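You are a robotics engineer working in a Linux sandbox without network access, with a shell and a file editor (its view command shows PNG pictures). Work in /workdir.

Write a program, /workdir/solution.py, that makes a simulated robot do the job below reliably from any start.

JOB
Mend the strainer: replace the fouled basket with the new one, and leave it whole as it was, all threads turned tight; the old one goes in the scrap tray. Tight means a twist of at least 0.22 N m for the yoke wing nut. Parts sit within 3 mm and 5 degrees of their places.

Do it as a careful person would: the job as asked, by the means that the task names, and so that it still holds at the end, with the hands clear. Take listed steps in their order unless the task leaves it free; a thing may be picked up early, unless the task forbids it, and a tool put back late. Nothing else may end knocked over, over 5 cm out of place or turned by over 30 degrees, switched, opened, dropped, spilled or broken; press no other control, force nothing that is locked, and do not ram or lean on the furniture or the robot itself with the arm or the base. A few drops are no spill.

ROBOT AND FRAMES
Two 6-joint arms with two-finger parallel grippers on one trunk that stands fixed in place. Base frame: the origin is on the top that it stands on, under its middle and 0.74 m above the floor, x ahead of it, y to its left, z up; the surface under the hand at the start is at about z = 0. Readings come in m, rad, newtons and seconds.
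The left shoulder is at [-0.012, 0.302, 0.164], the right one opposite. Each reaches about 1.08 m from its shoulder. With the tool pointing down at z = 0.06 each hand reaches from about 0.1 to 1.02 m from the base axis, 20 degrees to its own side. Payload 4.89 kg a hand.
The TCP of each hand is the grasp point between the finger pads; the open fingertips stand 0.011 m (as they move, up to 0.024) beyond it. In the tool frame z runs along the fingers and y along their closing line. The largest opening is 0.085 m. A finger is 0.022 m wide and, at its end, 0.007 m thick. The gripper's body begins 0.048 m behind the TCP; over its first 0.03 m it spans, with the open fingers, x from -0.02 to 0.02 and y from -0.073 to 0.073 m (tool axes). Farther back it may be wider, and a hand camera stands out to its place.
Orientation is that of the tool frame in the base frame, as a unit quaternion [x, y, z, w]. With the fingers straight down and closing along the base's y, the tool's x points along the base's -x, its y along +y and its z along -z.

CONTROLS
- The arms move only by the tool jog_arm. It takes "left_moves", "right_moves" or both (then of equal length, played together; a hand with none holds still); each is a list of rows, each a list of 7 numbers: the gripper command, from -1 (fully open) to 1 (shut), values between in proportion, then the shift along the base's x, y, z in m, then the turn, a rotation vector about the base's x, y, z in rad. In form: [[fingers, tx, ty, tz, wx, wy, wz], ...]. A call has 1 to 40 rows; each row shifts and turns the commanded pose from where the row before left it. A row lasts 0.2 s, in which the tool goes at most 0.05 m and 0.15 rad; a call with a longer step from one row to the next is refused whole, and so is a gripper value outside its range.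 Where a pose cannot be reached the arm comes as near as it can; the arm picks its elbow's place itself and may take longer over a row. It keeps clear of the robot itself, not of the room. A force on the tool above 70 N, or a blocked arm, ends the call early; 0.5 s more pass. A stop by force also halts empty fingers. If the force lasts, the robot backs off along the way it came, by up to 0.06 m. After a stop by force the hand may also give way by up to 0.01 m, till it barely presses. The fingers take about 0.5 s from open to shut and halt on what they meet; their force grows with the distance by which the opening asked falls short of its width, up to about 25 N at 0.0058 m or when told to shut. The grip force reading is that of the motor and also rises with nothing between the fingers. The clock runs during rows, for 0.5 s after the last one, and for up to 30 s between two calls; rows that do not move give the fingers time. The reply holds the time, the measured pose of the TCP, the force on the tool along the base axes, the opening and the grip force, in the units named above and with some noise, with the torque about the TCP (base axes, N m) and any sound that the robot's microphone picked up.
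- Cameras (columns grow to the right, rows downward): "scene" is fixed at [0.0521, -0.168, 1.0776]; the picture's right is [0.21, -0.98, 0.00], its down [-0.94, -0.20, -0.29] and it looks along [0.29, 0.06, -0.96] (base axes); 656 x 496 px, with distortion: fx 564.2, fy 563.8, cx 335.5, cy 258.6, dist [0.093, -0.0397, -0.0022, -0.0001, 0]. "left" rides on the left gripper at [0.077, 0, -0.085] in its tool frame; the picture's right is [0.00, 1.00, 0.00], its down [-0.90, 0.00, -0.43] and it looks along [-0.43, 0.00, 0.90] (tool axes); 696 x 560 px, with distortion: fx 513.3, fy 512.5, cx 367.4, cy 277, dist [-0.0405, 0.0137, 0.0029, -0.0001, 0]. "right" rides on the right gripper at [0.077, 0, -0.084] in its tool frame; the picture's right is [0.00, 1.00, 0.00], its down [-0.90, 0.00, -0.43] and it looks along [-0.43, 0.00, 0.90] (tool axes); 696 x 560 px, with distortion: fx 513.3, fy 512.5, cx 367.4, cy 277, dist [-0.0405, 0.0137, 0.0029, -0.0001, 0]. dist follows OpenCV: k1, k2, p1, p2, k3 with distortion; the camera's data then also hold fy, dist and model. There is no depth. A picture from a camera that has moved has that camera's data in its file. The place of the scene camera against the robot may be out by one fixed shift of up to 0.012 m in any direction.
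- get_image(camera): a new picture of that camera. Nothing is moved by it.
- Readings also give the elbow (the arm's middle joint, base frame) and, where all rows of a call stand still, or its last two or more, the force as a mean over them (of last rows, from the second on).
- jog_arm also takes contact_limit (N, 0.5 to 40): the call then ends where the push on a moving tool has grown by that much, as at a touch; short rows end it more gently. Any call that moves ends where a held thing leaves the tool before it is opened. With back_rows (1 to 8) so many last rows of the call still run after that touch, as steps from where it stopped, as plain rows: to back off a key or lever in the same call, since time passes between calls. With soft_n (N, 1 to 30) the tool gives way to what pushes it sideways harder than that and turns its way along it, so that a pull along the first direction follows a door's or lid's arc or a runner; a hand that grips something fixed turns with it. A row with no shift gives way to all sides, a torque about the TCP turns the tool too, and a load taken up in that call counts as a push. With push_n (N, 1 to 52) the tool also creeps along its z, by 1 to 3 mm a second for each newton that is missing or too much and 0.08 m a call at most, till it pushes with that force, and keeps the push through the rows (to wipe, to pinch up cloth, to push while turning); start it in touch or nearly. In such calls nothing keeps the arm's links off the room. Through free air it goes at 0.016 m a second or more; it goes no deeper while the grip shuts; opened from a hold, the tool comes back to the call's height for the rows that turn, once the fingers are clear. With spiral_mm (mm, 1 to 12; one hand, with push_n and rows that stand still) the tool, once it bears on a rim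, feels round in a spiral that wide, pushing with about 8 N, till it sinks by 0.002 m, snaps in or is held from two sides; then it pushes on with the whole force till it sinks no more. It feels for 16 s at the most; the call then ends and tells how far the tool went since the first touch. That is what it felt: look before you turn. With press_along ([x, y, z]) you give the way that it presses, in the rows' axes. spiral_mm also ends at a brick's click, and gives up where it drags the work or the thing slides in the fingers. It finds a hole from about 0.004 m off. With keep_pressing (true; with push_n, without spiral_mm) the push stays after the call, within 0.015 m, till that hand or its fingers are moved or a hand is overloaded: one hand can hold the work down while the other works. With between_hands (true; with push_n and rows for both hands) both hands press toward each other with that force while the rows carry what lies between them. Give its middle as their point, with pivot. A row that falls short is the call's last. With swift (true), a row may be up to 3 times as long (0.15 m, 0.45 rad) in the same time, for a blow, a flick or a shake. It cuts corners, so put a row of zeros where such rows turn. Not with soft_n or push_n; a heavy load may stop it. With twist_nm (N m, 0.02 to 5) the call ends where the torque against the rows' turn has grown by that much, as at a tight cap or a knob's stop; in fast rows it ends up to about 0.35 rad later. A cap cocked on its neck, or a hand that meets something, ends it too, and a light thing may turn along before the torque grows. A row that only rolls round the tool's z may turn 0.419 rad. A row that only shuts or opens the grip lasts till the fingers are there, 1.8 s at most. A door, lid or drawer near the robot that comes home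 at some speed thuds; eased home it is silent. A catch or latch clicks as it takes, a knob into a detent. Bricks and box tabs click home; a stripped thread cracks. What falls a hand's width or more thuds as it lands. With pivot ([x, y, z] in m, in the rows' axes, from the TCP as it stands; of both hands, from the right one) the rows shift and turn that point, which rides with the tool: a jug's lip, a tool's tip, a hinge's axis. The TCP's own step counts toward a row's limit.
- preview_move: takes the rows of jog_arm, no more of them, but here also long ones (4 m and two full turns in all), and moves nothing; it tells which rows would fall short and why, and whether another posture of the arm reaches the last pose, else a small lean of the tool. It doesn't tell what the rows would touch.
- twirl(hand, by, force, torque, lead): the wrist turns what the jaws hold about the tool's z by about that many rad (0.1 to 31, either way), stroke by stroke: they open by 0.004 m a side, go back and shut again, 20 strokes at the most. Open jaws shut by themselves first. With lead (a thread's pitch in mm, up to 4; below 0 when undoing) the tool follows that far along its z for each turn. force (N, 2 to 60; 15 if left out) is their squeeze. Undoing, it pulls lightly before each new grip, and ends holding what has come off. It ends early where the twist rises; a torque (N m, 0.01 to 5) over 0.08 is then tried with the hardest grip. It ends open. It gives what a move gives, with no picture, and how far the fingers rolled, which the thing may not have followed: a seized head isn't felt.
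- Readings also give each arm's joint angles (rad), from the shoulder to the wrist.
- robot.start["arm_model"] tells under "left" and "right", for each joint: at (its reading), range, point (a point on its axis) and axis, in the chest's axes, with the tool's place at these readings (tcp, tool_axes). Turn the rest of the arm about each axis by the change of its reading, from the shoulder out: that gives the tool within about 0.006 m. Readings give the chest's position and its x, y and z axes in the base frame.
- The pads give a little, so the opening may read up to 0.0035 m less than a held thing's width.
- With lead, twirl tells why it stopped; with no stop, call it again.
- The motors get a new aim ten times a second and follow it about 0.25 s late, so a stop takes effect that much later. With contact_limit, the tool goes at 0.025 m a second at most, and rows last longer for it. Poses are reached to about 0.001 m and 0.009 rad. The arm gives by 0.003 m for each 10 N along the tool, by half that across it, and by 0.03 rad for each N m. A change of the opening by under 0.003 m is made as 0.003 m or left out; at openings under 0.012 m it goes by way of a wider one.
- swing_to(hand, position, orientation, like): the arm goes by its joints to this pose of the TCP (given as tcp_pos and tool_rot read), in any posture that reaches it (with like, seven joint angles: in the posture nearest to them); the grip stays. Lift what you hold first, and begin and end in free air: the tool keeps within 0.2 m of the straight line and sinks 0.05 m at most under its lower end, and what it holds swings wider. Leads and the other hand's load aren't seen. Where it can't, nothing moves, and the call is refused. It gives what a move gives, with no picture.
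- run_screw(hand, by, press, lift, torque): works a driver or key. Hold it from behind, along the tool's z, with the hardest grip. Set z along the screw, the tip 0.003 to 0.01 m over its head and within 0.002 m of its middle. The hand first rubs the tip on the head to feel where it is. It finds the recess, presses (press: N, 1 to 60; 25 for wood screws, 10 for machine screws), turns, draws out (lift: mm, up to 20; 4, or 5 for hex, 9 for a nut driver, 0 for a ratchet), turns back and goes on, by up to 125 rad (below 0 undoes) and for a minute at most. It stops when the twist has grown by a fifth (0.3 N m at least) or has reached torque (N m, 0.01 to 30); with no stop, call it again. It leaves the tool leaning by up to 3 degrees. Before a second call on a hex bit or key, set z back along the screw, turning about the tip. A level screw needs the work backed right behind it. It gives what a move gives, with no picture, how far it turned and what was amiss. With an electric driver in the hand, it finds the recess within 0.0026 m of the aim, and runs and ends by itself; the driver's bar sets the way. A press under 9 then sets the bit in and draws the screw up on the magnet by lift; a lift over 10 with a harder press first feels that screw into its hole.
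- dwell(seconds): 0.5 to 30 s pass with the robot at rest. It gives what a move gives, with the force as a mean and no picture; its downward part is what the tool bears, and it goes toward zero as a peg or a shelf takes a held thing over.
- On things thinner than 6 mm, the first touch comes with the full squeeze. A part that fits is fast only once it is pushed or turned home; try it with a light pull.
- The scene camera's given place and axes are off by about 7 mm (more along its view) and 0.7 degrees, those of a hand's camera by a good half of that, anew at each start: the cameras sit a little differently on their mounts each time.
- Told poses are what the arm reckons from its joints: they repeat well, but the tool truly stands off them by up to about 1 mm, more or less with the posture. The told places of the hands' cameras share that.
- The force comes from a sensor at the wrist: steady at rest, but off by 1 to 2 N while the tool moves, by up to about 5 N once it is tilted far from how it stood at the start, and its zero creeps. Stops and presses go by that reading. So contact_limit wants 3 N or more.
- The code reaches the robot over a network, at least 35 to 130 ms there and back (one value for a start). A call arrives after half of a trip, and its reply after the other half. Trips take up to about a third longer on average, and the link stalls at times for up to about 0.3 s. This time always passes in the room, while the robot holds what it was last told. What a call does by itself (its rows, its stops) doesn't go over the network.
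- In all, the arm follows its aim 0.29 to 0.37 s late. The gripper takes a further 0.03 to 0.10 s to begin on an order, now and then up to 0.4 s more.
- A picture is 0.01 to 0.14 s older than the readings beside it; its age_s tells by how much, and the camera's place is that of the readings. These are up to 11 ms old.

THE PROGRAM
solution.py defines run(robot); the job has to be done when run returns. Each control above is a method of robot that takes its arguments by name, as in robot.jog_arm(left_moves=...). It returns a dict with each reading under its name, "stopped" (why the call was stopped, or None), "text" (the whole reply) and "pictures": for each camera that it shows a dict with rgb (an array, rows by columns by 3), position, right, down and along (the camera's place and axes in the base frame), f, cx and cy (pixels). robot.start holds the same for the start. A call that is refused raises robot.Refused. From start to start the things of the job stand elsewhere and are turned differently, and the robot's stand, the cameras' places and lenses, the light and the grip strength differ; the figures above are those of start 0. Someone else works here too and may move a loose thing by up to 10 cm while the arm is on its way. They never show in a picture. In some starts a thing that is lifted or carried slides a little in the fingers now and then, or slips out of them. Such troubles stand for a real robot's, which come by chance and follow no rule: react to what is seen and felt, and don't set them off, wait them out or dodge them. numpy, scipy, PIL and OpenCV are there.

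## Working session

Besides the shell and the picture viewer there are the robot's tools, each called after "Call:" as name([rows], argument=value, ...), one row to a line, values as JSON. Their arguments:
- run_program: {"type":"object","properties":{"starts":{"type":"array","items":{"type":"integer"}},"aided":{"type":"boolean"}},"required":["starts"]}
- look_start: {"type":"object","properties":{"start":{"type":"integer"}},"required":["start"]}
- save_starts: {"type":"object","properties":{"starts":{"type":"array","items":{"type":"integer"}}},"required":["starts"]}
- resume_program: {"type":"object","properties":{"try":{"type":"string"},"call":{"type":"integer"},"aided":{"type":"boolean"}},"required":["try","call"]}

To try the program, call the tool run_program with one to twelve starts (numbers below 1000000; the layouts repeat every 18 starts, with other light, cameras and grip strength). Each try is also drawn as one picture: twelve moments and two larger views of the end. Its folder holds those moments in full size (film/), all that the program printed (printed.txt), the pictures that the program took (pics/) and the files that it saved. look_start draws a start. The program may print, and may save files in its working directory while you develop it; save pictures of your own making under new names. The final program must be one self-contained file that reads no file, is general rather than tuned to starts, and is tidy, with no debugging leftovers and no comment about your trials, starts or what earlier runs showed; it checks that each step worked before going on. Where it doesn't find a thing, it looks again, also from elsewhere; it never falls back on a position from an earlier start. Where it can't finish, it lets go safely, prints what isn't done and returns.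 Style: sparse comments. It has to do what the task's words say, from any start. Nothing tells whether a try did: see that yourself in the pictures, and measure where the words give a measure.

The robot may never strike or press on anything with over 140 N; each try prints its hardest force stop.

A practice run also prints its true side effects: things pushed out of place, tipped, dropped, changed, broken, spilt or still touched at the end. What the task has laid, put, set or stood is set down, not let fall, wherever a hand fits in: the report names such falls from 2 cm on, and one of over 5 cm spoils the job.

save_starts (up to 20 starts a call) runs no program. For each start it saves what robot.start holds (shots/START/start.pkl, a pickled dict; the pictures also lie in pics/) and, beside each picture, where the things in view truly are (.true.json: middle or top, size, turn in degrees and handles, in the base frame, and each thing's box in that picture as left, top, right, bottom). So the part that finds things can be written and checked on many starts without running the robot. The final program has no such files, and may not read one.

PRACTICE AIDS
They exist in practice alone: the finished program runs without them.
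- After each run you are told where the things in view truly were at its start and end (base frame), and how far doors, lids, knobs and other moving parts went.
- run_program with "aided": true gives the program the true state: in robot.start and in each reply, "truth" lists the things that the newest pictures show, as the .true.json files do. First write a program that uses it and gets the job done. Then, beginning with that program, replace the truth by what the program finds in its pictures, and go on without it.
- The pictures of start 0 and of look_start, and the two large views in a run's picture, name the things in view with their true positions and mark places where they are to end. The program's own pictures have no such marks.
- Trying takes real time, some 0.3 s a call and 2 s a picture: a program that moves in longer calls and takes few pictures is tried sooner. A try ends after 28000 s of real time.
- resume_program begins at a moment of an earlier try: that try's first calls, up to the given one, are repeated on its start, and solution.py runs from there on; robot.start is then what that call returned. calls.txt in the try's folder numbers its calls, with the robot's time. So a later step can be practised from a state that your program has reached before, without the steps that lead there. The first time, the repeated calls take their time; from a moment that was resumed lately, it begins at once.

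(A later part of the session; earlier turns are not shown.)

```bash
cd /workdir && sed -n 1,420p src/c_job.py
```

```text
# ---------------------------------------------------------------- the job

CARRY = 0.208
PITCH = 1.25 * MM
THREAD = 8 * MM
TIGHT = 0.42
FOUND, CERTAIN = 0.3, 0.42
FLAT = (0.004, 0.004, 0, 0, 0, 0.1)
CELL = 0.005
GRID = np.stack(np.meshgrid(np.arange(0.0, 0.6, CELL), np.arange(-0.74, 0.48, CELL), [0]), -1)[:, :, 0]
SURVEY = [(0.28, -0.12), (0.28, 0.16), (0.29, -0.34), (0.30, -0.56), (0.20, -0.12), (0.22, 0.1)]

# The fingers close on a point of the part along one of its axes, and their tips go so deep past that point.
# ROUND: along any line across its z axis. ROUGH: along any level line, just to move it to where there is room.
# A part is fitted only from a grip along its y axis.
ROUND, ROUGH = 3, 4
Grip = namedtuple('Grip', 'axis point depth width opening')
NUT_GRIPS = (Grip(1, (0, 0, 0.006), 0.004, 0.018, 0.056), Grip(1, (0, 0, 0.006), 0.004, 0.018, 0.028),
             Grip(0, (0, 0, 0.017), 0.008, 0.042, 0.056),
             *(Grip(ROUGH, (0, 0, 0.009), 0.007, 0.012, opening) for opening in (0.056, 0.036)))
YOKE_GRIPS = (Grip(1, (0, 0, 0.006), 0.004, 0.022, 0.045), Grip(2, (0, 0, 0.006), -0.002, 0.012, 0.024),
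              *(Grip(ROUGH, (x, 0, 0.006), 0.004, 0.012, 0.045) for x in (0, 0.03, -0.03, 0.058, -0.058)))
LID_GRIPS = (Grip(1, (0, 0, 0.03), 0.01, 0.048, 0.07), Grip(ROUND, (0, 0, 0.03), 0.01, 0.048, 0.07),
             Grip(ROUND, (0, 0, 0.04), 0.008, 0.048, 0.066), Grip(ROUND, (0, 0, 0.003), 0.001, 0.061, 0.08))
BASKET_GRIPS = (Grip(1, (0, 0, 0.109), 0.01, 0.008, 0.03), Grip(ROUND, (0, 0, 0.07), 0.008, 0.057, 0.08),
                *(Grip(ROUND, (0, 0, z), 0.008, 0.057, 0.072) for z in (0.045, 0.02)))

# How a part may lie: its tilt and its roll about its own axis, in degrees.
NUT_POSES = (0, 0), (90, 0), (122, 0), (150, 0), (180, 0), (45, 90)
YOKE_POSES = (0, 0), (90, 0), (25, 90), (60, 90)
LID_POSES = (0, 0), (20, 0), (40, 0), (125, 0), (180, 0)
BASKET_POSES = (0, 0), (90, 0), (90, 45), (90, 90), (90, 135), (30, 0), (30, 90), (125, 45)
PITCHES = 0, 0.25, -0.25, 0.5, -0.5, 0.8, 1.05


class Part:
    """A loose part. seat: its place on the pot; entry: the height at which it meets the pot on the way there."""

    def __init__(self, name, shape, seat, entry, grips, poses):
        self.name, self.shape, self.grips, self.grip = name, shape, grips, grips[0]
        self.seat, self.entry = np.array(seat) * MM, entry * MM
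        self.poses = [Rot.from_euler('XZ', pose, degrees=True).as_matrix() for pose in poses]
        self.body = None
        self.seated, self.lost = True, False

    def grasps(self, grip, pitches):
        """The tool poses for a grip; a pitch above zero leans the hand with its camera upward."""
        body = self.body
        if grip.axis < ROUND:
            lines = np.outer([1, -1], body.R[:, grip.axis])
        else:
            level = unit(np.cross(body.R[:, 2], UP) if body.tilt > 0.1 else body.R[:, 0] * [1, 1, 0])
            lines = [turn((UP if grip.axis == ROUGH else body.R[:, 2]) * a) @ level for a in np.arange(16) * PI / 8]
        for y in (unit(line * [1, 1, grip.axis != 0]) for line in lines if abs(line[2]) < 0.6):
            z = unit(y * y[2] - UP)
            for pitch in pitches:
                R = np.column_stack([np.cross(y, z), y, z]) @ turn(0, pitch, 0)
                tip = body.world(grip.point) + grip.depth * R[:, 2]
                tip[2] = max(tip[2], body.bottom + 0.0015 + abs(R[2, :2]) @ [0.011, grip.width / 2 + 0.007])
                yield tip - fingertip(grip.width) * R[:, 2], R

    def grasp_like(self, R):
        """The tool pose for its present grip that is nearest to this orientation."""
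        return max(self.grasps(self.grip, PITCHES), key=lambda pose: (pose[1] * R).sum())

    def run_up(self, p, R):
        """From how far back along its axis the tool comes to a grasp, so as to start above the part."""
        top = 0.175 if self.seated else 0.0
        return np.clip((max(top, self.body.corners[:, 2].max()) + 0.035 - p[2]) / max(-R[2, 2], 0.1), 0.035, 0.1)

    def free_body(self, play, axes=np.eye(3)):
        """A copy of its body for a fit; the turn of the level lid cannot be seen."""
        blind = self.shape is LID and self.body.tilt < 0.2
        return Body(self.shape, self.body.p, self.body.R, np.multiply(play, [1, 1, 1, 1, 1, not blind]), axes)


def squeeze(gaps, wanted):
    """A cost for the least of the gaps falling short of what is wanted."""
    return 3 * max(0.0, 1 - gaps.min() / wanted) if gaps.min() > 0 else np.inf


def best(*bodies):
    return max(bodies, key=lambda body: body.score)


class Job:
    def __init__(self, robot):
        self.robot, self.arm, self.camera = robot, Arm(robot, 'right'), Camera()
        self.nuts = [Part('wing nut', NUT, (x, 0, 171), STUD_TOP, NUT_GRIPS, NUT_POSES) for x in (STUD_X, -STUD_X)]
        self.yoke = Part('yoke', YOKE, (0, 0, 159), STUD_TOP, YOKE_GRIPS, YOKE_POSES)
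        self.lid = Part('lid', LID, (0, 0, 119), 125, LID_GRIPS, LID_POSES)
        self.old = Part('fouled basket', FOULED, (0, 0, 24), 125, BASKET_GRIPS, BASKET_POSES)
        self.new = Part('new basket', BASKET, (0, 0, 24), 125, BASKET_GRIPS, BASKET_POSES)
        self.new.seated = False
        self.parts = [*self.nuts, self.yoke, self.lid, self.old, self.new]
        self.pot = self.tray = self.held = self.in_hand = None
        self.studs, self.clutter, self.wall = [], [], 0.55
        self.setbacks, self.picked = 0, []
        self.bare = np.zeros(GRID.shape[:2], bool)

    # ---- looking

    def follow_hand(self):
        if self.held:
            p, R = self.in_hand
            self.held.body = Body(self.held.shape, self.arm.p + self.arm.R @ p, self.arm.R @ R)

    def look(self):
        arm = self.arm
        picture = self.robot.get_image(camera=arm.side)['pictures'][arm.side]
        self.follow_hand()
        return View(picture, self.camera, Body(fingers(round(arm.width, 3)), arm.p, arm.R))

    def vantage(self, spot, height):
        """A point above a spot, or as near to that as the robot's body and the wall allow."""
        nearest, farthest = 0.28 if spot[1] < -0.25 else 0.19, np.clip(self.wall - 0.245, 0.28, 0.42)
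        return np.clip([*spot[:2], height], (nearest, -0.6, 0), (farthest, 0.2, 1))

    def overlook(self, spot, height=0.45, opening=0.085):
        """A view straight down on a spot of the table, or from as near to that as the arm allows."""
        R = pointing(0, np.arctan2(0.43, 0.9))
        centre = self.arm.swung(wrist(self.vantage(spot, height) - R @ [0.077, 0, -0.084], R))
        self.go(centre + WRIST * R[:, 2], R, None if self.held else opening)
        return self.look()

    def look_round(self, spot):
        """Views of a spot from three sides."""
        p, views = self.arm.swung(self.vantage(spot, 0.25 + 0.06 * (spot[2] > 0.1))), []
        for roll in (-2.1, 0, 2.1):
            self.go(p, pointing(self.arm.swing(p) - roll), 0.085)
            views.append(self.look())
        return views

    def scan(self, view, bodies):
        """Which cells of the table the view shows past these bodies, and which of those look bare."""
        shown = np.zeros(self.bare.size, np.uint8)
        shown[view.visible(GRID.reshape(-1, 3), [view.hand, *bodies])] = 1
        pixels = view.project(GRID)
        shown = view.inside(pixels) & (cv2.erode(shown.reshape(self.bare.shape), np.ones((5, 5))) > 0)
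        return shown, shown & (view.sample(view.clutter[None], 0, pixels) == 0)

    def map_table(self, views, bodies):
        """Notes the bare table. What stands at its back is taken to rise steeply, with a wall close behind it."""
        shown, self.bare = np.any([self.scan(view, bodies) for view in views], axis=0)
        unknown = (shown & ~self.bare & (GRID[..., 0] > 0.27)).astype(np.uint8)
        unknown = cv2.morphologyEx(cv2.morphologyEx(unknown, cv2.MORPH_CLOSE, np.ones((3, 3))),
                                   cv2.MORPH_OPEN, np.ones((3, 3)))
        count, labels = cv2.connectedComponents(unknown)
        for foot in (GRID[labels == i] / MM for i in range(1, count)):
            if len(foot) > 200:
                wedge = np.vstack([foot, foot + [170, 0, 0], foot + [170, 0, 280]])
                self.clutter.append(Body(Shape(hidden=[wedge]), np.zeros(3)))
                self.bare &= self.clutter[-1].gaps(GRID) > MM
        if self.clutter:
            self.wall = min(body.corners[:, 0].min() for body in self.clutter) + 0.26

    def room(self, points):
        """How far the bare table reaches round each point."""
        bare = cv2.medianBlur(self.bare.astype(np.uint8), 3)
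        x, y = np.moveaxis(np.round((points - GRID[0, 0])[..., :2] / CELL).astype(int), -1, 0)
        return cv2.distanceTransform(bare, cv2.DIST_L2, 5)[y, x] * CELL

    def bodies(self, *left_out):
        return [part.body for part in self.parts if part.body and not part.lost and part not in left_out]

    def around(self, part):
        """The bodies that may hide a part."""
        hollow = (part.seated or part.lost) and part.seat[2] < 0.1
        return self.bodies(part) + ([Body(BORE, self.pot.p), *self.studs] if hollow else [self.pot])

    def seat(self, part):
        """Where the part belongs on the pot."""
        a, b = (stud.p for stud in self.studs)
        if part.entry < 0.15:
            a, b = self.pot.world([(STUD_X * MM, 0, 0), (-STUD_X * MM, 0, 0)])
        p = (a + b) / 2 + (a - b) * part.seat[0] / (2 * STUD_X * MM) + UP * part.seat[2]
        return Body(part.shape, p, turn(0, 0, heading(a - b)), FLAT)

    def place_pot(self, pot):
        for part in self.parts:
            if part.seated and part.body:
                part.body.p, part.body.R = pot.world(self.pot.local(part.body.p)), pot.R @ self.pot.R.T @ part.body.R
        self.pot = pot
        self.studs = [Body(STUD, pot.world([x * MM, 0, 0]), pot.R, (0.5 * MM, 0.5 * MM, 0, 0, 0, 0))
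                      for x in (STUD_X, -STUD_X)]

    def see_pot(self, view):
        pot = self.pot.moved()
        refine([view], [pot], self.bodies(), reach=3)
        if pot.score < 0.25:
            pot = search(view, self.pot, 0.12, 0.7, others=[self.held.body] if self.held else [])
            if pot.score < 0.25:
                raise Trouble('the pot is not in sight')
        self.place_pot(pot)
        refine([view], self.studs, self.bodies(), reach=1.5)

    def see_tray(self, view):
        tray = search(view, self.tray, 0.15, PI / 2, others=[self.pot, *self.bodies()])
        if tray.score > FOUND:
            self.tray = tray
        return tray.score > FOUND

    def see(self, view, part, radius):
        """Updates a part's pose from a view, looking within a radius if it is not where it was."""
        others, guess = self.around(part), part.free_body(FLAT)
        body = fitted([view], guess, others)
        sharp = body.outline > 0.6
        stayed = (sharp or body.score > 0.2) and norm(body.p - guess.p) < 0.003
        if body.score < CERTAIN and not (sharp and stayed):
            other = search(view, guess, radius, PI / 2 * bool(guess.play[5]), others=others)
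            if other.score > max(FOUND, body.score + 0.05 * stayed):
                body = other
        if stayed or body.score > FOUND:
            part.body = body
        return part.body is body

    def see_held(self, view):
        """Measures how the held part sits in the fingers."""
        part, arm = self.held, self.arm
        guess = part.free_body((0.003, 0.001, 0.003, 0.005, 0.05, 0.1), arm.R)
        body = guess.moved()
        refine([view], [body], reach=5)
        for axis in arm.R.T[1:2 + (part.shape is NUT)]:
            if body.score < CERTAIN:
                body = best(body, search(view, guess, 0.02, 0.6, axis))
        if body.score < 0.25:
            raise Trouble(f'the {part.name} is not seen in the fingers')
        # One picture tells the distance poorly, so a small change of height is not believed.
        rise = guess.middle[2] - body.middle[2]
        if abs(rise) < 0.002:
            ray = body.middle - view.p
            body = body.moved(ray * rise / ray[2])
        part.body = body
        self.in_hand = (body.p - arm.p) @ arm.R, arm.R.T @ body.R

    def survey(self):
        """Finds the strainer, the new basket and the tray, and calibrates the camera on the strainer."""
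        found, views = {shape: Body(shape, np.zeros(3)) for shape in (STRAINER, BASKET, TRAY)}, []
        for spot in SURVEY:
            views.append(view := self.overlook(spot))
            if self.camera.table is None:
                self.camera.table = np.median(view.chroma[:view.size[1] * 2 // 3].reshape(-1, 2), axis=0)
            for shape, known in found.items():
                if known.score < CERTAIN:
                    guess = Body(shape, [*view.p[:2], 0], play=(0.01, 0.01, 0.003, 0, 0, 0.2))
                    found[shape] = best(known, search(view, guess, 0.38, PI / 2))
            known = [body for body in found.values() if body.score > FOUND]
            if len(views) > 3 and len(known) == 3:
                break
            self.arm.mind(np.vstack([np.zeros(3), *(body.corners for body in known)]))
            self.arm.least_swing += 0.1
        else:
            raise Trouble('the strainer, the new basket and the tray were not all found')
        for body in known:
            body.p[2] = 0
        self.new.body, self.tray = found[BASKET], found[TRAY]
        self.calibrate(found[STRAINER])
        self.map_table(views, [self.pot, self.tray, *self.bodies()])

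    def calibrate(self, strainer):
        views = []
        for quarter, side, z in ((1.5, 0.02, 0.31), (0.5, -0.02, 0.25), (-0.5, -0.03, 0.28), (-1.5, 0.02, 0.24)):
            R = pointing(self.arm.swing(strainer.p) - quarter * PI / 2)
            self.go(strainer.p + UP * z + R[:, 1] * side, R)
            views.append(self.look())
        self.camera.bias = np.mean([view.told_p - view.hand.p for view in views], axis=0) * [1, 1, 0]
        camera_play = np.array([0.003, 0.003, 0.006, 0.006, 0.006, 0.006])
        strainer.play = np.array([0.01, 0.01, 0.01, 0, 0, 0.02])
        seen = np.array([search(view, strainer, 0.025, 0).p for view in views])
        strainer = Body(STRAINER, seen.mean(0) * [1, 1, 0], strainer.R, (0.004, 0.004, 0, 0, 0, 0.01))
        self.camera.error[:3] += np.mean([(strainer.p - p) @ view.told_R for p, view in zip(seen, views)], axis=0)
        refine(views, [strainer], reach=6, camera_play=camera_play * [1, 1, 1, 0, 0, 0])
        self.place_pot(Body(POT, strainer.p, strainer.R, FLAT))
        shown = [*self.nuts, self.yoke, self.lid]
        for part in shown:
            part.body = self.seat(part)
            part.body = part.free_body(FLAT)
        refine(views, [self.pot, *(part.body for part in shown)], reach=4, camera_play=camera_play)
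        if min(self.yoke.body.score, self.lid.body.score) < CERTAIN:
            self.camera.error = np.zeros(6)
            raise Trouble('the strainer is not where it was seen')
        self.place_pot(self.pot)
        self.lid.body.R = self.pot.R

    def hunt(self, view, part, areas):
        """The part's best fit in each area (spot, radius) for each way that it may lie; the best first."""
        guesses = [Body(part.shape, np.zeros(3), R, (0.006, 0.006, 0.005, 0, 0, 0.15)) for R in part.poses]
        fits = [search(view, guess.resting(spot), radius, PI, others=self.around(part) + self.clutter)
                for guess in guesses for spot, radius in areas]
        return sorted((body for body in fits if body.score > 0.15), key=merit, reverse=True)

    def inspect(self, part, views, spot):
        """The pose on a spot that best explains the views, of those in which the part runs through nothing else."""
        views = sorted(views, key=lambda view: norm(view.project(spot) - view.size * [0.5, 0.35]))
        solids, fits = [Body(BORE, self.pot.p), *self.bodies(part)], []
        for _ in range(2):
            for guess in self.hunt(views[0], part, [(spot, 0.03)])[:4]:
                body = pinpoint(views, guess, self.around(part))
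                skin = body.world(part.shape.skin)
                if body.bottom > -0.008 and max(np.mean(solid.gaps(skin) < -MM) for solid in solids) < 0.1:
                    fits.append(body)
            views.append(views.pop(0))
        return max(fits, key=merit, default=Body(part.shape, spot))

    def find(self, part):
        """Looks for a part that may lie anywhere, in any pose."""
        part.lost, tried = True, [-UP]
        self.see_pot(self.overlook(self.pot.p))
        areas = [(self.seat(part).p, 0.005), *((self.pot.p + UP * z, 0.11) for z in (0.012, 0.125, 0.17))]
        for i, place in enumerate([part.body.middle, self.pot.p, *SURVEY, (0.42, 0.15), (0.42, -0.5)]):
            view = self.overlook(place, opening=0.085 if (i + self.setbacks) % 2 else 0.015)
            for hit in self.hunt(view, part, [(view.p * [1, 1, 0], 0.3), *areas])[:6]:
                spot = np.r_[hit.middle[:2], max(hit.bottom, 0)]
                if hit.score > 0.22 and norm(tried - spot).min() > 0.025:
                    tried.append(spot)
                    body = self.inspect(part, [view, *self.look_round(spot)], spot)
                    if body.score > {NUT: 0.38, LID: 0.4, YOKE: 0.5}.get(part.shape, FOUND):
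                        return self.settle(part, body)
        raise Trouble(f'the {part.name} is not to be found')

    def settle(self, part, body):
        """Takes a found pose over, with what the part rests on."""
        if part.shape is YOKE and body.tilt > PI / 2:
            body = body.moved(spin=turn(body.R[:, 0] * PI))
        seat = self.seat(part).p
        part.seated = body.tilt < 0.05 and norm((body.p - seat)[:2]) < 0.004 and body.p[2] < part.entry - 0.002
        foot = np.r_[body.corners[body.corners[:, 2].argmin(), :2], MM]
        level = max(seat[2] * part.seated, 0.012 * (self.pot.gaps(foot) < 0), 0.004 * (self.tray.gaps(foot) < 0))
        if body.bottom < level + 0.002:
            body = body.moved(UP * (level - body.bottom))
        part.body, part.lost = body, False

    def locate(self, part):
        if part.lost or not self.see(self.overlook(part.body.middle, 0.36 + part.body.bottom / 2), part, 0.15):
            self.find(part)

    # ---- planning

    def mind(self):
        self.arm.mind(np.vstack([body.corners for body in (self.pot, *self.bodies(self.held))]))

    def go(self, p, R, opening=None):
        """Travels to a pose above everything, or directly if it is close by."""
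        arm = self.arm
        if opening:
            arm.open_to(opening)
        if self.pot:
            self.mind()
        height = max([CARRY, *(body.corners[:, 2].max() + 0.012 for body in self.bodies(self.held))])
        points = [UP * 0.025]
        if self.held:
            points += [*(self.held.shape.corners @ self.in_hand[1].T + self.in_hand[0])]
        if norm((p - arm.p)[:2]) < 0.03 and norm(rotvec(R @ arm.R.T)) < 0.3:
            arm.move((p, R))
        else:
            arm.travel(p, R, height + norm(np.array(points) + WRIST * UP).max())

    def gaps(self, points):
        """How far each point is from the things on the table, save the one in the hand."""
        fixed = Body(MAST, np.zeros(3)), Body(TRAY_WALLS, self.tray.p, self.tray.R), self.pot, *self.clutter
        return np.min([body.gaps(points) for body in (*fixed, *self.bodies(self.held))], axis=0)

    def crowding(self, p, R, opening):
        """A cost for how near the arm comes to things at this pose; infinite if it would touch."""
        tips = fingers(opening).points @ R.T + p
        centres, radii = self.arm.balls(p, R)
        if min(tips[:, 2].min(), (centres[:, 2] - radii).min(), self.wall - (centres[:, 0] + radii).max()) < 0:
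            return np.inf
        return squeeze(self.gaps(tips), 0.012) + squeeze(self.gaps(centres) - radii, 0.025)

    def pick(self, options):
        """Of options (cost, p, R, opening, run-up, ...), the cheapest that is in reach and clear of things, or None.

        With no opening, the pose is known to be clear. Poses that were picked before in this step cost more."""
        arm, ranked = self.arm, []
        self.mind()
        for option in options:
            cost, p, R, opening, back = option[:5]
            if abs(arm.roll(p, R)) < 2.95 and arm.swing(wrist(p, R)) > arm.least_swing:
                if opening:
                    cost += 1.5 * sum(norm(p - q) < 0.01 and (R * S).sum() > 2.95 for q, S in self.picked)
                    for s in (0, back):
                        cost += self.crowding(p - s * R[:, 2], R, opening) if cost < np.inf else 0
                ranked.append((cost + 0.1 * abs(arm.roll(p, R)) + 2 * R[:2, 2] @ R[:2, 2], option))
        for cost, option in sorted(ranked, key=lambda pair: pair[0])[:60]:
            if cost < np.inf and arm.reaches(option[1], option[2], option[4]):
                self.picked.append(option[1:3])
                return option
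        return None

    def free_spots(self):
        """Bare places on the table in easy reach, the best first."""
        arm, spots = self.arm, []
        self.mind()

        def distance(point):
            return norm(GRID[..., :2] - point[:2])

        margins = [self.room(GRID) - 0.055, self.gaps(GRID + UP * 0.01) - 0.075, distance(self.pot.p) - 0.15,
                   distance(arm.base) - 0.25, 0.75 - distance(arm.base), distance(arm.base * [1, -1]) - 0.25,
                   distance(np.zeros(2)) - 0.17, 0.43 - GRID[..., 0], GRID[..., 0] - 0.14, GRID[..., 1] + 0.62,
                   0.3 * (arm.swing(GRID) - arm.least_swing - 0.03)]
        worth = np.minimum(np.min(margins, axis=0), 0.01) - 0.05 * distance(self.pot.p)
        for _ in range(30):
            spot = GRID.reshape(-1, 3)[worth.argmax()]
            worth[distance(spot) < 0.04] = -np.inf
            centres, radii = arm.balls(spot + UP * 0.025, DOWN)
            if (self.gaps(centres) - radii)[-4:].min() > 0.005:
                spots.append(spot)
        return spots[:20]

    def holding_at(self, body):
        """The tool pose that puts the held part where that body is."""
        p, R = self.in_hand
        return body.p - body.R @ R.T @ p, body.R @ R.T

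    def choose_place(self, spots, tilts):
        """How the held part is to rest: on one of the spots, at the first of the tilts that the hand can manage."""
```

```bash
cd /workdir && sed -n 420,800p src/c_job.py
```

```text
        """How the held part is to rest: on one of the spots, at the first of the tilts that the hand can manage."""
        arm, part = self.arm, self.held
        body = Body(part.shape, np.zeros(3), arm.R @ self.in_hand[1])
        axis = unit(np.cross(body.R[:, 2], UP) + 1e-9 * arm.R[:, 1]) if body.tilt < 2.9 else arm.R[:, 1]
        for tilt in tilts:
            righted, options = turn(axis * max(0.0, body.tilt - tilt)), []
            for (rank, spot), yaw in product(enumerate(spots), np.arange(-6, 6) * PI / 6):
                place = body.moved(spin=turn(0, 0, yaw) @ righted).resting(spot + UP * 0.003 * (tilt > 0))
                cost = 0.1 * rank + 0.05 * abs(yaw) + 2 * squeeze(self.gaps(place.world(part.shape.skin)) - 0.005, 0.04)
                options.append((cost, *self.holding_at(place), part.grip.opening, 0.06, place))
            if option := self.pick(options):
                return option[-1]
        raise Trouble(f'no place for the {part.name} is in reach')

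    def choose_grasp(self, part, cost):
        """The best grasp: a square one if it can be, else one from which the part can be stood upright."""
        options = []
        toppled = int(part.grips is BASKET_GRIPS and part.body.tilt > 0.7)
        for rank, grip in enumerate(part.grips[:1] if part.seated else part.grips[toppled:]):
            for p, R in part.grasps(grip, PITCHES[:1 if part.seated else None]):
                x, y, z = part.body.R[:, 2] @ R
                pitch = np.arctan2(x, -z) * (abs(y) < 0.7 and grip.axis != ROUGH)
                awkward = 0.7 * rank + 3 * (grip.axis != 1 or z > -0.95) + 20 * (grip.axis == ROUGH)
                awkward += 5 * abs(pitch - np.clip(pitch, -0.5, 1.05)) * (part is not self.old)
                opening = None if part.seated else grip.opening
                options.append((cost(p, R) + awkward, p, R, opening, part.run_up(p, R), grip))
        if option := self.pick(options):
            part.grip = option[-1]
            return option[1:3]
        raise Trouble(f'the {part.name} is out of reach')

    # ---- gripping and letting go

    def seize(self, part, cost=lambda p, R: 0.0, skew=lambda p, R: 0.0):
        """Closes the fingers on the part, looking at it anew before and after the last of the way."""
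        arm = self.arm
        part.body = part.body or self.seat(part)
        p, R = self.choose_grasp(part, cost)
        skew = turn(0, 0, skew(p, R))
        back = part.run_up(p, R)
        self.go(p - back * R[:, 2], skew @ R, part.grip.opening)
        for way, leeway in ((back, 0.02), (0, 0.004)):
            view = self.look()
            if part.seated:
                self.see_pot(view)
            if not self.see(view, part, 0.012 if part.seated else 0.12) and (part.shape is NUT or not part.seated):
                raise Trouble(f'the {part.name} is not where it was')
            p, R = part.grasp_like(R)
            if norm((p - way * R[:, 2] - arm.p)[:2]) > leeway or norm(rotvec(skew @ R @ arm.R.T)) > 0.35:
                raise Trouble(f'the {part.name} has moved')
            arm.move((p - way * R[:, 2], skew @ R))
            if way and arm.feel(p, skew @ R, 5):
                if norm(arm.p - p) > 0.005:
                    raise Trouble(f'the fingers met something beside the {part.name}')
                part.body.p[2] += max(arm.p[2] - p[2], 0) + MM
        self.in_hand = (part.body.p - arm.p) @ skew @ R, (skew @ R).T @ part.body.R
        self.in_hand[0][1] -= ((part.body.world(part.grip.point) - arm.p) @ skew @ R)[1]
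        arm.send([arm.open_to(0)])
        if not self.grips(part):
            raise Trouble(f'the fingers missed the {part.name}')

    def grips(self, part):
        return self.arm.width > 0.003 if part.grip.axis == ROUGH else abs(self.arm.width - part.grip.width) < 0.004

    def check_grip(self):
        if not self.grips(self.held):
            raise Trouble(f'the {self.held.name} has left the fingers')

    def held_squarely(self):
        return self.held.grip.axis == 1 and self.in_hand[1][2, 2] < -0.95

    def lift(self, part):
        """Draws the gripped part off the pot or the table."""
        arm = self.arm
        way = max(part.entry - part.body.bottom, 0) * (part.body.bottom > 0.02) + 0.008
        back = part.run_up(arm.p, arm.R)
        self.held = part
        if arm.feel_to(arm.p[2] + way, 9):
            self.held = None
            raise Trouble(f'the {part.name} ' + ('does not come free' if self.grips(part) else 'has left the fingers'))
        part.seated = False
        if arm.R[2, 2] > -0.99:
            arm.move((arm.aim_p - back * arm.aim_R[:, 2], arm.aim_R))

    def pick_up(self, part):
        if self.held is not part:
            if not part.seated:
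                self.locate(part)
            self.seize(part)
            self.lift(part)

    def let_go(self, body):
        """Opens, backs off and checks that the part stays where that body is, unless it is meant to tip over."""
        arm, part = self.arm, self.held
        arm.send([arm.open_to(part.grip.opening)])
        self.held, part.body = None, body
        arm.move((arm.aim_p - part.run_up(arm.p, arm.R) * arm.aim_R[:, 2], arm.aim_R))
        if body.tilt > 0.05:
            part.lost = True
            return
        view = self.look()
        if part.seated:
            self.see_pot(view)
        if not self.see(view, part, 0.02):
            raise Trouble(f'the {part.name} did not stay where it was put')

    def hover(self, place, height):
        """Carries the held part to above a place, and looks."""
        self.go(*self.holding_at(place.moved(UP * height)))
        self.check_grip()
        view = self.look()
        if self.held_squarely():
            self.see_held(view)
        return view

    def set_down(self, place):
        arm, part = self.arm, self.held
        self.hover(place, 0.05)
        p, R = self.holding_at(place)
        arm.move((p + UP * 0.03, R), (p + UP * 0.012, R), step=0.015)
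        square = self.held_squarely()
        touched = arm.feel_to(p[2] - 0.005 * square, 3.5)
        self.check_grip()
        if square and (not touched or arm.p[2] > p[2] + 0.005):
            self.bare &= norm(GRID - place.p) > 0.02
            raise Trouble(f'the {part.name} does not come to rest where it should')
        self.let_go(place)

    def park(self, part):
        """Sets the held part on a free spot, as upright as the hand can manage."""
        tilts = [0] if self.held_squarely() else [PI] if part.grip.axis == ROUGH else [0, 0.35, 0.75, 1.57, 2, PI]
        place = self.choose_place(self.free_spots(), tilts)
        room = self.room(place.middle)
        shown, bare = self.scan(self.hover(place, CARRY), [part.body])
        self.bare &= bare | ~shown | (norm((GRID - place.middle)[..., :2]) > 0.045)
        if self.room(place.middle) < min(room, 0.04):
            raise Trouble(f'the place for the {part.name} is no longer free')
        self.set_down(place)

    def fit(self, part):
        """Puts the held part in its place on the pot; where it stops short of that, it feels round for the way in."""
        arm, nut = self.arm, part.shape is NUT
        options = []
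        for spin in (turn(0, 0, a) for a in np.arange(0, 2 * PI, PI / 8 if nut else PI)):
            p, R = self.holding_at(self.seat(part).moved(spin=spin))
            options.append((abs(arm.roll(p, R) + 2) if nut else norm(rotvec(spin)), p, R, None, 0.08, spin))
        if not (option := self.pick(options)):
            raise Trouble(f'the place of the {part.name} is out of reach')
        rest = part.seat[2] + THREAD * nut
        for _ in range(3):
            p, R = self.holding_at(self.seat(part).moved(UP * (CARRY - part.seat[2]), option[-1]))
            self.go(p + R @ [-0.012, 0.02, 0], R)
            self.check_grip()
            view = self.look()
            self.see_held(view)
            self.see_pot(view)
            place = self.seat(part).moved(UP * (rest - part.seat[2]), option[-1])
            p, R = self.holding_at(place)
            if norm((p - arm.p)[:2]) > 0.035:
                continue
            over = p[2] + part.entry + 0.004 - rest
            arm.move(*[(np.r_[p[:2], arm.p[2]], R)] * 2, (np.r_[p[:2], over], R), step=0.02)
            arm.feel_to(p[2] - 0.003)
            if arm.p[2] > p[2] + 0.0025 and part is not self.new and self.grips(part):
                arm.feel_round()
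            self.check_grip()
            if arm.p[2] < p[2] + 0.0025 or arm.feel_to(over, 9):
                self.check_grip()
                part.seated = True
                return self.let_go(place)
        raise Trouble(f'the {part.name} does not go into its place')

    # ---- threads

    def regrip(self, nut, angle):
        """Opens, turns the wrist back by an angle and grips the nut again, giving way to any sideways push."""
        arm = self.arm
        shift = np.clip(arm.read('contact_force') * 0.1 * MM, -MM, MM)
        shift[2] = nut.grasp_like(arm.R)[0][2] - arm.aim_p[2]
        rows = [arm.open_to(nut.grip.opening), *arm.spin(angle), arm.row(shift), arm.open_to(0)]
        if arm.send(rows) or not self.grips(nut):
            raise Trouble('the fingers missed the wing nut')

    def threaded(self):
        """Whether the gripped nut resists a light pull; if it does not, it is left lifted a little."""
        arm = self.arm
        start = arm.aim_p[2]
        held = arm.feel_to(start + 0.005, 5) and arm.p[2] < start + 0.004
        if held:
            arm.send(arm.rows([arm.above(start)]))
        return held

    def seize_nut(self, nut, low, high):
        """Grips a nut on its stud with the wrist's roll between low and high; the hub allows a little skew."""
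        def excess(p, R):
            roll = self.arm.roll(p, R)
            return roll - np.clip(roll, low, high)

        self.seize(nut, lambda p, R: 10 * abs(excess(p, R)), excess)

    def unscrew(self, nut):
        arm = self.arm
        self.seize_nut(nut, 0.3, 2.85)
        for _ in range(24):
            if arm.send(arm.spin(PI, PITCH / 2), twist_nm=1.2):
                raise Trouble('the wing nut does not turn')
            nut.body.p[2] = min(nut.body.p[2] + PITCH / 2, nut.seat[2] + THREAD)
            if nut.body.p[2] > nut.seat[2] + THREAD - 0.2 * MM and not self.threaded():
                return self.lift(nut)
            self.regrip(nut, -PI)
        raise Trouble('the wing nut does not come off')

    def screw_down(self, nut):
        arm = self.arm
        self.seize_nut(nut, -2.85, -0.3)
        caught = False
        for _ in range(24):
            left = nut.body.p[2] - nut.seat[2]
            push = [arm.row((0, 0, -MM))] * (not caught)
            if arm.send(push + arm.spin(-PI, -PITCH / 2, 0.4 if left > 1.5 * MM else 0.25), twist_nm=0.15):
                if left > 2.5 * MM:
                    raise Trouble('the wing nut binds on its thread')
                nut.body.p[2] = nut.seat[2]
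                return
            if not caught:
                start = arm.aim_p[2]
                caught = self.threaded()
                if not caught:
                    arm.feel_to(start)
            nut.body.p[2] = max(nut.body.p[2] - caught * PITCH / 2, nut.seat[2])
            self.regrip(nut, PI)
        raise Trouble('the wing nut does not run down')

    def tighten(self, nut):
        arm = self.arm
        self.seize_nut(nut, -2.85, 0.3)
        while arm.read('joint angles')[6] < 2.9:
            twist = arm.read('moment')[2]
            if twist > TIGHT:
                return
            if arm.send(arm.spin(-np.clip((TIGHT + 0.04 - twist) / 1.6, 0.04, 0.25), step=0.1)):
                break
        raise Trouble('the wing nut does not get tight')

    def leave(self, nut):
        arm = self.arm
        arm.send([arm.open_to(nut.grip.opening)])
        arm.move(arm.above(arm.p[2] + 0.035))
        view = self.look()
        self.see_pot(view)
        if not self.see(view, nut, 0.004) or norm(nut.body.p - self.seat(nut).p) > 0.002:
            raise Trouble('the wing nut is not down on the yoke')

    # ---- steps

    def in_tray(self, part):
        return not part.lost and (abs(self.tray.local(part.body.corners)) < [0.085, 0.075, 0.14]).all()

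    def parked(self, part):
        return not (part.lost or self.held or part.body.tilt > 0.05 or part.body.bottom > 0.002)

    def in_place(self, part):
        seat, body = self.seat(part), part.body
        aligned = part.shape is LID or abs(wrap(body.yaw - seat.yaw, PI)) < 0.08
        return part.seated and (part.shape is NUT or aligned and norm(body.p - seat.p) < 0.0035)

    def remove(self, part):
        if part.seated and part.shape is NUT:
            self.unscrew(part)
        if not self.parked(part):
            self.pick_up(part)
            self.park(part)
        if not self.parked(part):
            raise Trouble(f'the {part.name} does not stand upright yet')

    def scrap(self, part):
        if not (part.seated or self.held):
            self.see_tray(self.overlook(self.tray.p))
            self.locate(part)
            if self.in_tray(part):
                return
        self.pick_up(part)
        spots = self.tray.world([(x, 0, 0.004) for x in (0, 0.025, -0.025)])
        place, aimed_at = self.choose_place(spots, [0, 1.6] if self.held_squarely() else [1.6, 0.35]), self.tray.p
        if not self.see_tray(self.hover(place, CARRY)) and not self.see_tray(self.overlook(self.tray.p)):
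            raise Trouble('the tray is not in sight')
        if norm(self.tray.p - aimed_at) > 0.01:
            raise Trouble('the tray has moved')
        self.set_down(place)
        if not self.in_tray(part):
            raise Trouble(f'the {part.name} is not seen in the tray yet')

    def install(self, part):
        if not self.in_place(part):
            self.pick_up(part)
            if self.held_squarely():
                self.fit(part)
            else:
                self.park(part)
        if not self.in_place(part):
            raise Trouble(f'the {part.name} is not in its place yet')
        if part.shape is NUT:
            self.screw_down(part)
            self.leave(part)

    def fasten(self, nut):
        if not nut.seated:
            self.install(nut)
        self.tighten(nut)
        self.leave(nut)

    def recover(self, parts):
        """Gets the hand clear after a trouble. Of these parts, only one that is still held is trusted."""
        arm = self.arm
        self.follow_hand()
        if self.held and not self.grips(self.held):
            self.held = None
        for part in parts:
            part.lost = part is not self.held
        if not self.held:
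            arm.send([arm.open_to(min(arm.width + 0.015, 0.085))])
        if arm.p[2] < 0.25:
            arm.feel(arm.p - 0.04 * arm.R[:, 2], arm.R, 12)

    def attempt(self, action, *parts):
        self.picked = []
        for self.setbacks in range(10):
            try:
                for part in parts:
                    if part.lost:
                        self.find(part)
                action(*parts)
                return True
            except (Trouble, self.robot.Refused) as trouble:
                print(f'{action.__name__}: {trouble}')
                self.recover(parts)
        return False

    def steps(self):
        outer = [*self.nuts, self.yoke, self.lid]
        return [('find the parts', self.survey),
                *((f'take off the {part.name}', self.remove, part) for part in outer),
                ('put the fouled basket in the tray', self.scrap, self.old),
                *((f'put on the {part.name}', self.install, part) for part in [self.new, *outer[::-1]]),
                *(('tighten the wing nut', self.fasten, nut) for nut in self.nuts[::-1]),
                ('check that the fouled basket is in the tray', self.scrap, self.old)]

    def can_wait(self, steps):
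        """Whether the first step may be left to the last one: the fouled basket is at least out of the pot."""
        return steps[0][1] == self.scrap and len(steps) > 1 and not (self.old.seated or self.held)

    def clear_start(self):
        """Swings the left arm out of the way and draws the right hand in."""
        left, arm = Arm(self.robot, 'left'), self.arm
        way = (0.34, 0.42, 0.34), (0.28, 0.7, 0.34), (0.05, 0.84, 0.45), (-0.25, 0.78, 0.45)
        left.send(left.rows([(np.array(p), DOWN) for p in way]))
        arm.now = left.now
        reach = turn(0, 0, arm.swing(arm.p))[:, 0]
        arm.move((arm.p - reach * max(0.0, arm.p[0] - 0.4) / reach[0] + UP * (0.34 - arm.p[2]), DOWN))

    def run(self):
        arm, steps = self.arm, self.steps()
        self.clear_start()
        while steps and (self.attempt(*steps[0][1:]) or self.can_wait(steps)):
            steps.pop(0)
        if steps:
            print('Not done:', '; '.join(step[0] for step in steps))
        if self.held and not self.attempt(self.remove, self.held) and self.held:
            arm.feel_to(0)
            arm.send([arm.open_to(self.held.grip.opening)])
        arm.send(arm.rows([arm.above(0.33)]))


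def run(robot):
    Job(robot).run()
```

```bash
cd /workdir && cat src/b_arm.py src/z_dev.py src/zz_extra.py
```

```text
# ---------------------------------------------------------------- moving

WRIST = 0.242
HAND_BALLS = np.array([(0.08, 0, -0.095, 0.028), (0, 0.05, -0.062, 0.024), (0, -0.05, -0.062, 0.024),
                       (0, 0, -0.082, 0.036), (0, 0, -0.13, 0.045), (0, 0, -0.19, 0.05), (0, 0, -WRIST, 0.06)])


class Trouble(Exception):
    """A step did not work out."""


class FellShort(Trouble):
    """The arm did not get to where it was sent."""


def pointing(yaw, pitch=0.0):
    return turn(0, 0, yaw) @ turn(0, pitch, 0) @ DOWN


def wrist(p, R):
    return p - WRIST * R[:, 2]


class Arm:
    """One arm. p and R are its measured pose, aim_p and aim_R the commanded one.

    least_swing is the angle of the first joint below which its housing would touch something."""

    def __init__(self, robot, side):
        self.robot, self.side, self.now, self.grip = robot, side, robot.start, -1.0
        self.base = np.array(robot.start['arm_model'][side]['point'][0][:2])
        self.aim_p, self.aim_R = self.p, self.R
        self.least_swing = -PI

    def read(self, name):
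        return np.array(self.now[f'{self.side}_{name}'])

    @property
    def p(self):
        return self.read('tcp_pos')

    @property
    def R(self):
        return Rot.from_quat(self.read('tool_rot')).as_matrix()

    @property
    def width(self):
        return float(self.read('width'))

    def swing(self, centre):
        """The first joint's angle with the wrist's centre at this place."""
        out = centre[..., :2] - self.base
        return heading(out) - np.arcsin(0.1333 / np.maximum(norm(out), 0.1333))

    def wrist_axes(self, centre, along):
        """The axes of the fourth and the fifth joint, for the tool pointing along this line."""
        fourth = turn(0, 0, self.swing(centre))[:, 1]
        return fourth, unit(np.cross(fourth, along))

    def roll(self, p, R):
        """The last joint's angle at this tool pose."""
        return -heading(self.wrist_axes(wrist(p, R), R[:, 2])[1] @ R)

    def balls(self, p, R):
        """Centres and radii of balls that cover the hand behind the fingers, the wrist and the forearm's end."""
        fourth, fifth = self.wrist_axes(wrist(p, R), R[:, 2])
        joint = wrist(p, R) + 0.1 * fifth - np.outer([0, 0.07, 0.14], fourth)
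        return np.vstack([HAND_BALLS[:, :3] @ R.T + p, joint]), np.r_[HAND_BALLS[:, 3], 0.06, 0.06, 0.065]

    def mind(self, points):
        """Sets least_swing for obstacles at these points."""
        out = points[:, :2] - self.base
        half = np.sqrt(np.maximum(0.062 ** 2 - (points[:, 2] - 0.164) ** 2, 0))
        near = (half > 0) & (norm(out) < 0.218)
        angles = heading(out) + np.arcsin(half / np.maximum(norm(out), 0.062)) - PI / 2 + 0.06
        self.least_swing = max(angles[near], default=-PI)

    def swung(self, centre):
        """The place of the wrist's centre, carried round the arm's base as far as least_swing asks."""
        foot = np.r_[self.base, 0]
        return foot + turn(0, 0, max(0.0, self.least_swing - self.swing(centre))) @ (centre - foot)

    def row(self, shift=(0, 0, 0), spin=(0, 0, 0)):
        return [float(x) for x in (self.grip, *shift, *spin)]

    def miss(self, pose):
        return np.hypot(norm(pose[0] - self.p), 0.1 * norm(rotvec(pose[1] @ self.R.T)))

    def send(self, rows, **options):
        """Plays the rows and tells why they were stopped, if they were."""
        for i in range(0, len(rows), 40):
            self.now = self.robot.jog_arm(**{f'{self.side}_moves': rows[i:i + 40]}, **options)
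            path = [(self.aim_p, self.aim_R)]
            for step in np.repeat(rows[i:i + 40], 10, axis=0) / 10:
                path.append((path[-1][0] + step[1:4], turn(step[4:]) @ path[-1][1]))
            self.aim_p, self.aim_R = path[-1]
            stopped = self.now['stopped']
            if stopped:
                self.aim_p, self.aim_R = min(path, key=self.miss) if "row's line" in stopped else (self.p, self.R)
                return stopped
            if self.miss(path[-1]) > 0.03:
                break
        return None

    def rows(self, poses, step=0.045, angle=0.14):
        rows, p, R = [], self.aim_p, self.aim_R
        for next_p, next_R in poses:
            shift, spin = next_p - p, rotvec(next_R @ R.T)
            count = int(max(norm(shift) / step, norm(spin) / angle)) + 1
            rows += [self.row(shift / count, spin / count)] * count
            p, R = next_p, next_R
        return rows

    def route(self, p, R, height):
        """Poses that take the wrist to a height, round the arm's base and the trunk's pole, and down to the pose."""
        poses = (self.aim_p, self.aim_R), (p, R)
        rises = [UP * max(0.0, height - wrist(*pose)[2]) for pose in poses]
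        start, end = (wrist(*pose) + rise for pose, rise in zip(poses, rises))
        path = np.linspace(start, end, 200)
        for centre, radius in ((self.base, 0.24), (np.zeros(2), 0.21)):
            radius = min(radius, norm(start[:2] - centre), norm(end[:2] - centre))
            out = path[:, :2] - centre
            path[:, :2] = centre + out * np.maximum(1, radius / norm(out))[:, None]
        run = np.r_[0, np.cumsum(norm(np.diff(path, axis=0)) + 1e-9)]
        roll, end_roll = (self.roll(*pose) for pose in poses)
        lean = R[:, 2] - self.aim_R[:, 2]
        angle = np.hypot(self.swing(end) - self.swing(start) - end_roll + roll, norm(lean))
        count = int(max((run[-1] + WRIST * norm(lean)) / 0.043, angle / 0.13)) + 1
        route = [(self.aim_p + rises[0], self.aim_R)] * 2 * bool(rises[0][2] > 0.005)
        for s in np.arange(1, count) / count:
            centre = self.swung(np.array([np.interp(s * run[-1], run, c) for c in path.T]))
            z = unit(self.aim_R[:, 2] + s * lean)
            x = turn(z * (roll + s * (end_roll - roll))) @ self.wrist_axes(centre, z)[1]
            route.append((centre + WRIST * z, np.column_stack([x, np.cross(z, x), z])))
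        return route + [(p + rises[1], R)] * 2 * bool(rises[1][2]) + [(p, R)]

    def reaches(self, p, R, back):
        """Whether the arm can come to this pose along the tool's axis, from so far back."""
        route = self.route(p - back * R[:, 2], R, 0.5)
        rows = self.rows([*route[:-1:2], *((p - s * R[:, 2], R) for s in np.linspace(back, 0, 6))], 1.0, 1.0)
        return 'every row is in reach' in self.robot.preview_move(**{f'{self.side}_moves': rows[:40]})['text']

    def move(self, *poses, step=0.045):
        """Goes through the poses in free air, and keeps the record of the commanded pose true."""
        stopped = self.send(self.rows(poses, step) + [self.row()])
        if stopped:
            raise Trouble(stopped)
        if self.miss((self.aim_p, self.aim_R)) > 0.006:
            self.aim_p, self.aim_R = self.p, self.R
            raise FellShort('the arm fell short')
        self.aim_p = self.aim_p + (self.p - self.aim_p) * [0.15, 0.15, 0.5]
        self.aim_R = turn(rotvec(self.R @ self.aim_R.T) * [0.08, 0.08, 0.5]) @ self.aim_R

    def travel(self, p, R, height):
        """Follows the route; if the robot's own body bars that, goes by the joints to above the pose."""
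        try:
            self.move(*self.route(p, R, height))
        except FellShort:
            high = p + UP * max(0.0, height + 0.05 - wrist(p, R)[2])
            posture = np.r_[self.swing(wrist(p, R)), -0.24, 0, 1.63, 1.39, 1.57, self.roll(p, R)]
            self.now = self.robot.swing_to(hand=self.side, position=high.tolist(), like=posture.tolist(),
                                           orientation=Rot.from_matrix(R).as_quat().tolist())
            self.aim_p, self.aim_R = self.p, self.R
            self.move((p, R))

    def above(self, z):
        """The commanded pose at another height."""
        return np.r_[self.aim_p[:2], z], self.aim_R

    def feel(self, p, R, limit=4.0):
        """Goes to the pose, or until the tool touches something; tells whether it did."""
        return bool(self.send(self.rows([(p, R)], step=0.004), contact_limit=limit))

    def feel_to(self, z, limit=4.0):
        return self.feel(*self.above(z), limit)

    def feel_round(self):
        """Presses down in a small spiral, to find the way in."""
        self.send([self.row()] * 2, push_n=6, spiral_mm=3)
        self.aim_p, self.aim_R = self.p - UP * 0.002, self.R

    def open_to(self, width):
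        self.grip = float(np.clip(1 - 2 * width / 0.085, -1, 1))
        return self.row()

    def spin(self, angle, rise=0.0, step=0.4):
        count = int(abs(angle) / step) + 1
        return [self.row((0, 0, rise / count), (0, 0, angle / count))] * count


# ================================================================ DEV
import pickle, functools, time, traceback
np.set_printoptions(precision=1, suppress=True, linewidth=200)
_LOG = open('log.txt', 'w', buffering=1)
_J = {}
def L(*a): print(f"[{_J['job'].arm.now['clock']:6.1f} c{_J['calls']}]", *a, file=_LOG)
def _b(b): return f"{b.p*1000} y{np.degrees(b.yaw):.1f} t{np.degrees(b.tilt):.1f} s{b.score:.2f}/{b.seen:.0f}"
def _truth(name, b):
    key = {'wing nut': 'yoke wing nut', 'yoke': 'clamp yoke', 'lid': 'strainer lid', 'pot': 'strainer pot'}.get(name, name)
    T = [t for t in _J.get('truth') or [] if 'centre' in t and (t['name'] == key or (key == 'fouled basket' and 'basket' in t['name'] and 'new' not in t['name']))]
    if not T: return ''
    t = min(T, key=lambda t: norm(b.middle - t['centre']))
    return f" | err {(b.middle - t['centre'])*1000} a{np.degrees(wrap(b.yaw-np.radians(t['yaw']),PI)):.0f} tilt{t.get('tilt')}"
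class _Robot:
    def __init__(s, r): s.r = r; s.start = r.start; s.Refused = r.Refused
    def jog_arm(s, **k):
        _J['calls'] += 1
        _J['jog'] = _J['calls']; o = s.r.jog_arm(**k); rows = k.get('right_moves')
        if not rows: print('   left', o['left_tcp_pos'], o['left_joint angles'], o['left_elbow'], o['stopped'], [x[:160] for x in o['text'].split('\n') if x and not x.startswith(('left','right','chest','clock','stopped'))], file=_LOG)
        else:
            d = np.sum(rows, 0)
            print(f"   {_J['calls']} t{o['clock']:.1f} n{len(rows)} g{rows[-1][0]:.1f} d{d[1:4]*1000} w{d[4:]*57.3} {[(a,b) for a,b in k.items() if 'moves' not in a] or ''} -> p{np.array(o['right_tcp_pos'])*1000} F{np.array(o.get('right_mean force',o['right_contact_force']))} M{o['right_moment'][2]:.2f} w{o['right_width']*1000:.1f} j {o['right_joint angles'][0]:.2f} {o['right_joint angles'][6]:.2f}", (o['stopped'] or '')[:90], [x[:160] for x in o['text'].split('\n') if x and not x.startswith(('left','right_','right joints','chest','clock','stopped'))] or '', file=_LOG)
        return o
    def swing_to(s, **k):
        _J['calls'] += 1
        try: o = s.r.swing_to(**k)
        except s.Refused as e: L('!! swing_to refused', str(e)[:200]); raise
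        _J['jog'] = _J['calls']; L('SWING_TO', np.array(o['right_tcp_pos'])*1000, o['right_joint angles'], o['stopped']); return o
    def preview_move(s, **k):
        _J['calls'] += 1
        o = s.r.preview_move(**k)
        if 'every row' not in o['text']: L('preview', o['text'][:130].replace('\n', ' '))
        return o
    def get_image(s, **k):
        _J['calls'] += 1
        o = s.r.get_image(**k); _J['truth'] = o.get('truth'); _J['pic'] = o['pictures'][k['camera']]
        return o
def _wrap(name, after=None):
    f = getattr(Job, name)
    @functools.wraps(f)
    def g(self, *a, **k):
        if not after: L('>>', name, *[getattr(x, 'name', '') for x in a if isinstance(x, Part)])
        try: r = f(self, *a, **k)
        except Trouble as e:
            L('!!', name, e); raise
        if after: after(self, r, *a)
        return r
    setattr(Job, name, g)
def _looked(job, v):
    _J['n'] += 1; a = job.arm
    pickle.dump(dict(pic=_J['pic'], pos=a.p, quat=a.read('tool_rot'), width=a.width, truth=_J['truth'], error=job.camera.error, bias=job.camera.bias, table=job.camera.table), open(f"v{_J['n']:03d}.pkl", 'wb'))
    L('look', _J['n'])
_wrap('look', _looked)
_wrap('see_pot', lambda j, r, v: L('  pot', _b(j.pot), _truth('pot', j.pot), 'studs', [(f"{(s.p-j.pot.world([x*MM,0,0]))[:2]*1000}", round(float(s.score), 2)) for s, x in zip(j.studs, (58, -58))]))
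_wrap('see', lambda j, r, v, part, *a: L('  see', part.name, r, _b(part.body), _truth(part.name, part.body)))
_wrap('see_held', lambda j, r, v: L('  held', _b(j.held.body), 'rel', j.in_hand[0]*1000, np.degrees(rotvec(j.in_hand[1] @ DOWN)), _truth(j.held.name, j.held.body)))
_wrap('calibrate', lambda j, r, s: L('  camera', j.camera.error*1000, j.camera.bias*1000, *['\n      ' + _b(p.body) + _truth(p.name, p.body) for p in j.parts if p.body]))
_wrap('choose_place', lambda j, r, *a: L('  place', _b(r), 'room', j.room(r.middle), 'lean', round(np.degrees(np.arccos(-j.holding_at(r)[1][2, 2]))), 'least', round(j.arm.least_swing, 2)))
_wrap('map_table', lambda j, r, *a: L('  clutter', [(b.corners.min(0)*1000, b.corners.max(0)*1000) for b in j.clutter]))
_wrap('see_tray', lambda j, r, v: L('  tray', r, _b(j.tray), _truth('scrap tray', j.tray)))
_wrap('choose_grasp', lambda j, r, p, c: L('  grasp', tuple(p.grip), r[0]*1000, 'z', r[1][:, 2]*10, 'x', r[1][:, 0]*10, 'least', round(j.arm.least_swing, 2)))
_wrap('hunt', lambda j, r, v, p, a: len(a) > 1 and L('  hunt', [(f'{b.middle*1000}', round(np.degrees(b.tilt)), round(float(b.score), 2)) for b in r[:3]]))
_wrap('inspect', lambda j, r, p, *a: L('  inspect', _b(r), _truth(p.name, r)))
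_wrap('settle', lambda j, r, p, *a: L('  SETTLE', p.name, 'seated' * bool(p.seated), _b(p.body), _truth(p.name, p.body)))
for _n in 'survey find seize lift set_down fit unscrew screw_down tighten leave let_go recover'.split(): _wrap(_n)
_attempt = Job.attempt
def _att(self, action, *parts):
    _J['step'] += 1
    L('== step', _J['step'], action.__name__, *[p.name for p in parts])
    if _J['step'] < FIRST: return True
    if _J['step'] > LAST: return False
    d = dict(self.__dict__); d.pop('robot'); d.pop('arm')
    def enc(o):
        if isinstance(o, Body): return ('B', [k for k, v in globals().items() if v is o.shape and k.isupper()][0], o.p, o.R, o.play)
        return o
    pickle.dump(dict(calls=_J['jog'], grip=self.arm.grip, aim=(self.arm.aim_p, self.arm.aim_R), bias=self.camera.bias, pot=enc(self.pot), tray=enc(self.tray), bare=self.bare, clutter=[b.shape.corners/MM for b in self.clutter], error=self.camera.error, table=self.camera.table, parts=[(enc(p.body), p.seated) for p in self.parts]), open(f"state{_J['step']:02d}.pk", 'wb'))
    return _attempt(self, action, *parts)
Job.attempt = _att
def run(robot):
    _J.update(calls=0, n=0, step=0)
    job = _J['job'] = Job(_Robot(robot))
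    try:
        if STATE:
            import base64, zlib
            s = pickle.loads(zlib.decompress(base64.b64decode(STATE)))
            dec = lambda o: o and Body(globals()[o[1]], *o[2:])
            job.pot = dec(s['pot']); job.tray = dec(s['tray']); job.bare = s['bare']; job.clutter = [Body(Shape(hidden=[c]), np.zeros(3)) for c in s['clutter']]; job.camera.error = s['error']; job.camera.table = s['table']; job.arm.grip = s['grip']; job.arm.aim_p, job.arm.aim_R = s['aim']; job.camera.bias = s['bias']; _J['calls'] = _J['jog'] = s['calls']
            job.place_pot(job.pot); job.wall = min([b.corners[:, 0].min() + 0.26 for b in job.clutter], default=0.55)
            for p, (b, seated) in zip(job.parts, s['parts']): p.body, p.seated = dec(b), seated
            Job.clear_start = lambda self: None
        job.run()
    except Exception:
        traceback.print_exc(file=_LOG); raise
    L('end cpu', round(time.process_time()))

_rng = np.random.default_rng()
_send = Arm.send
DROPS = 4
def _dropsend(self, rows, **o):
    job = _J['job']; part = job.held
    if 'plan' not in _J: _J['plan'] = [int(x) for x in _rng.choice(STEPS, DROPS, replace=False)]; L('PLAN', _J['plan'])
    if part and _J['step'] in _J['plan'] and self is job.arm and not o and job.held_squarely():
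        if 'budget' not in _J: _J['budget'] = _rng.uniform(0.02, 0.42)
        for k, row in enumerate(rows):
            _J['budget'] -= norm(np.array(row[1:4]))
            if _J['budget'] < 0:
                del _J['budget']; _J['plan'].remove(_J['step'])
                self.grip = 1 - 2 * (part.grip.width + 0.012) / 0.085
                tail = (rows[k + 1:] + [self.row()] * 3)[:3]
                _send(self, rows[:k + 1] + [[self.grip, *r[1:]] for r in tail])
                L('DROP', part.name, self.p * 1000, 'from pot', norm((self.p - job.pot.p)[:2]))
                _send(self, [self.open_to(0.085)] * 8)
                return 'dropped'
    return _send(self, rows, **o)
Arm.send = _dropsend
STEPS = [2, 3, 4, 5, 6, 7, 8, 9, 10, 11]
```

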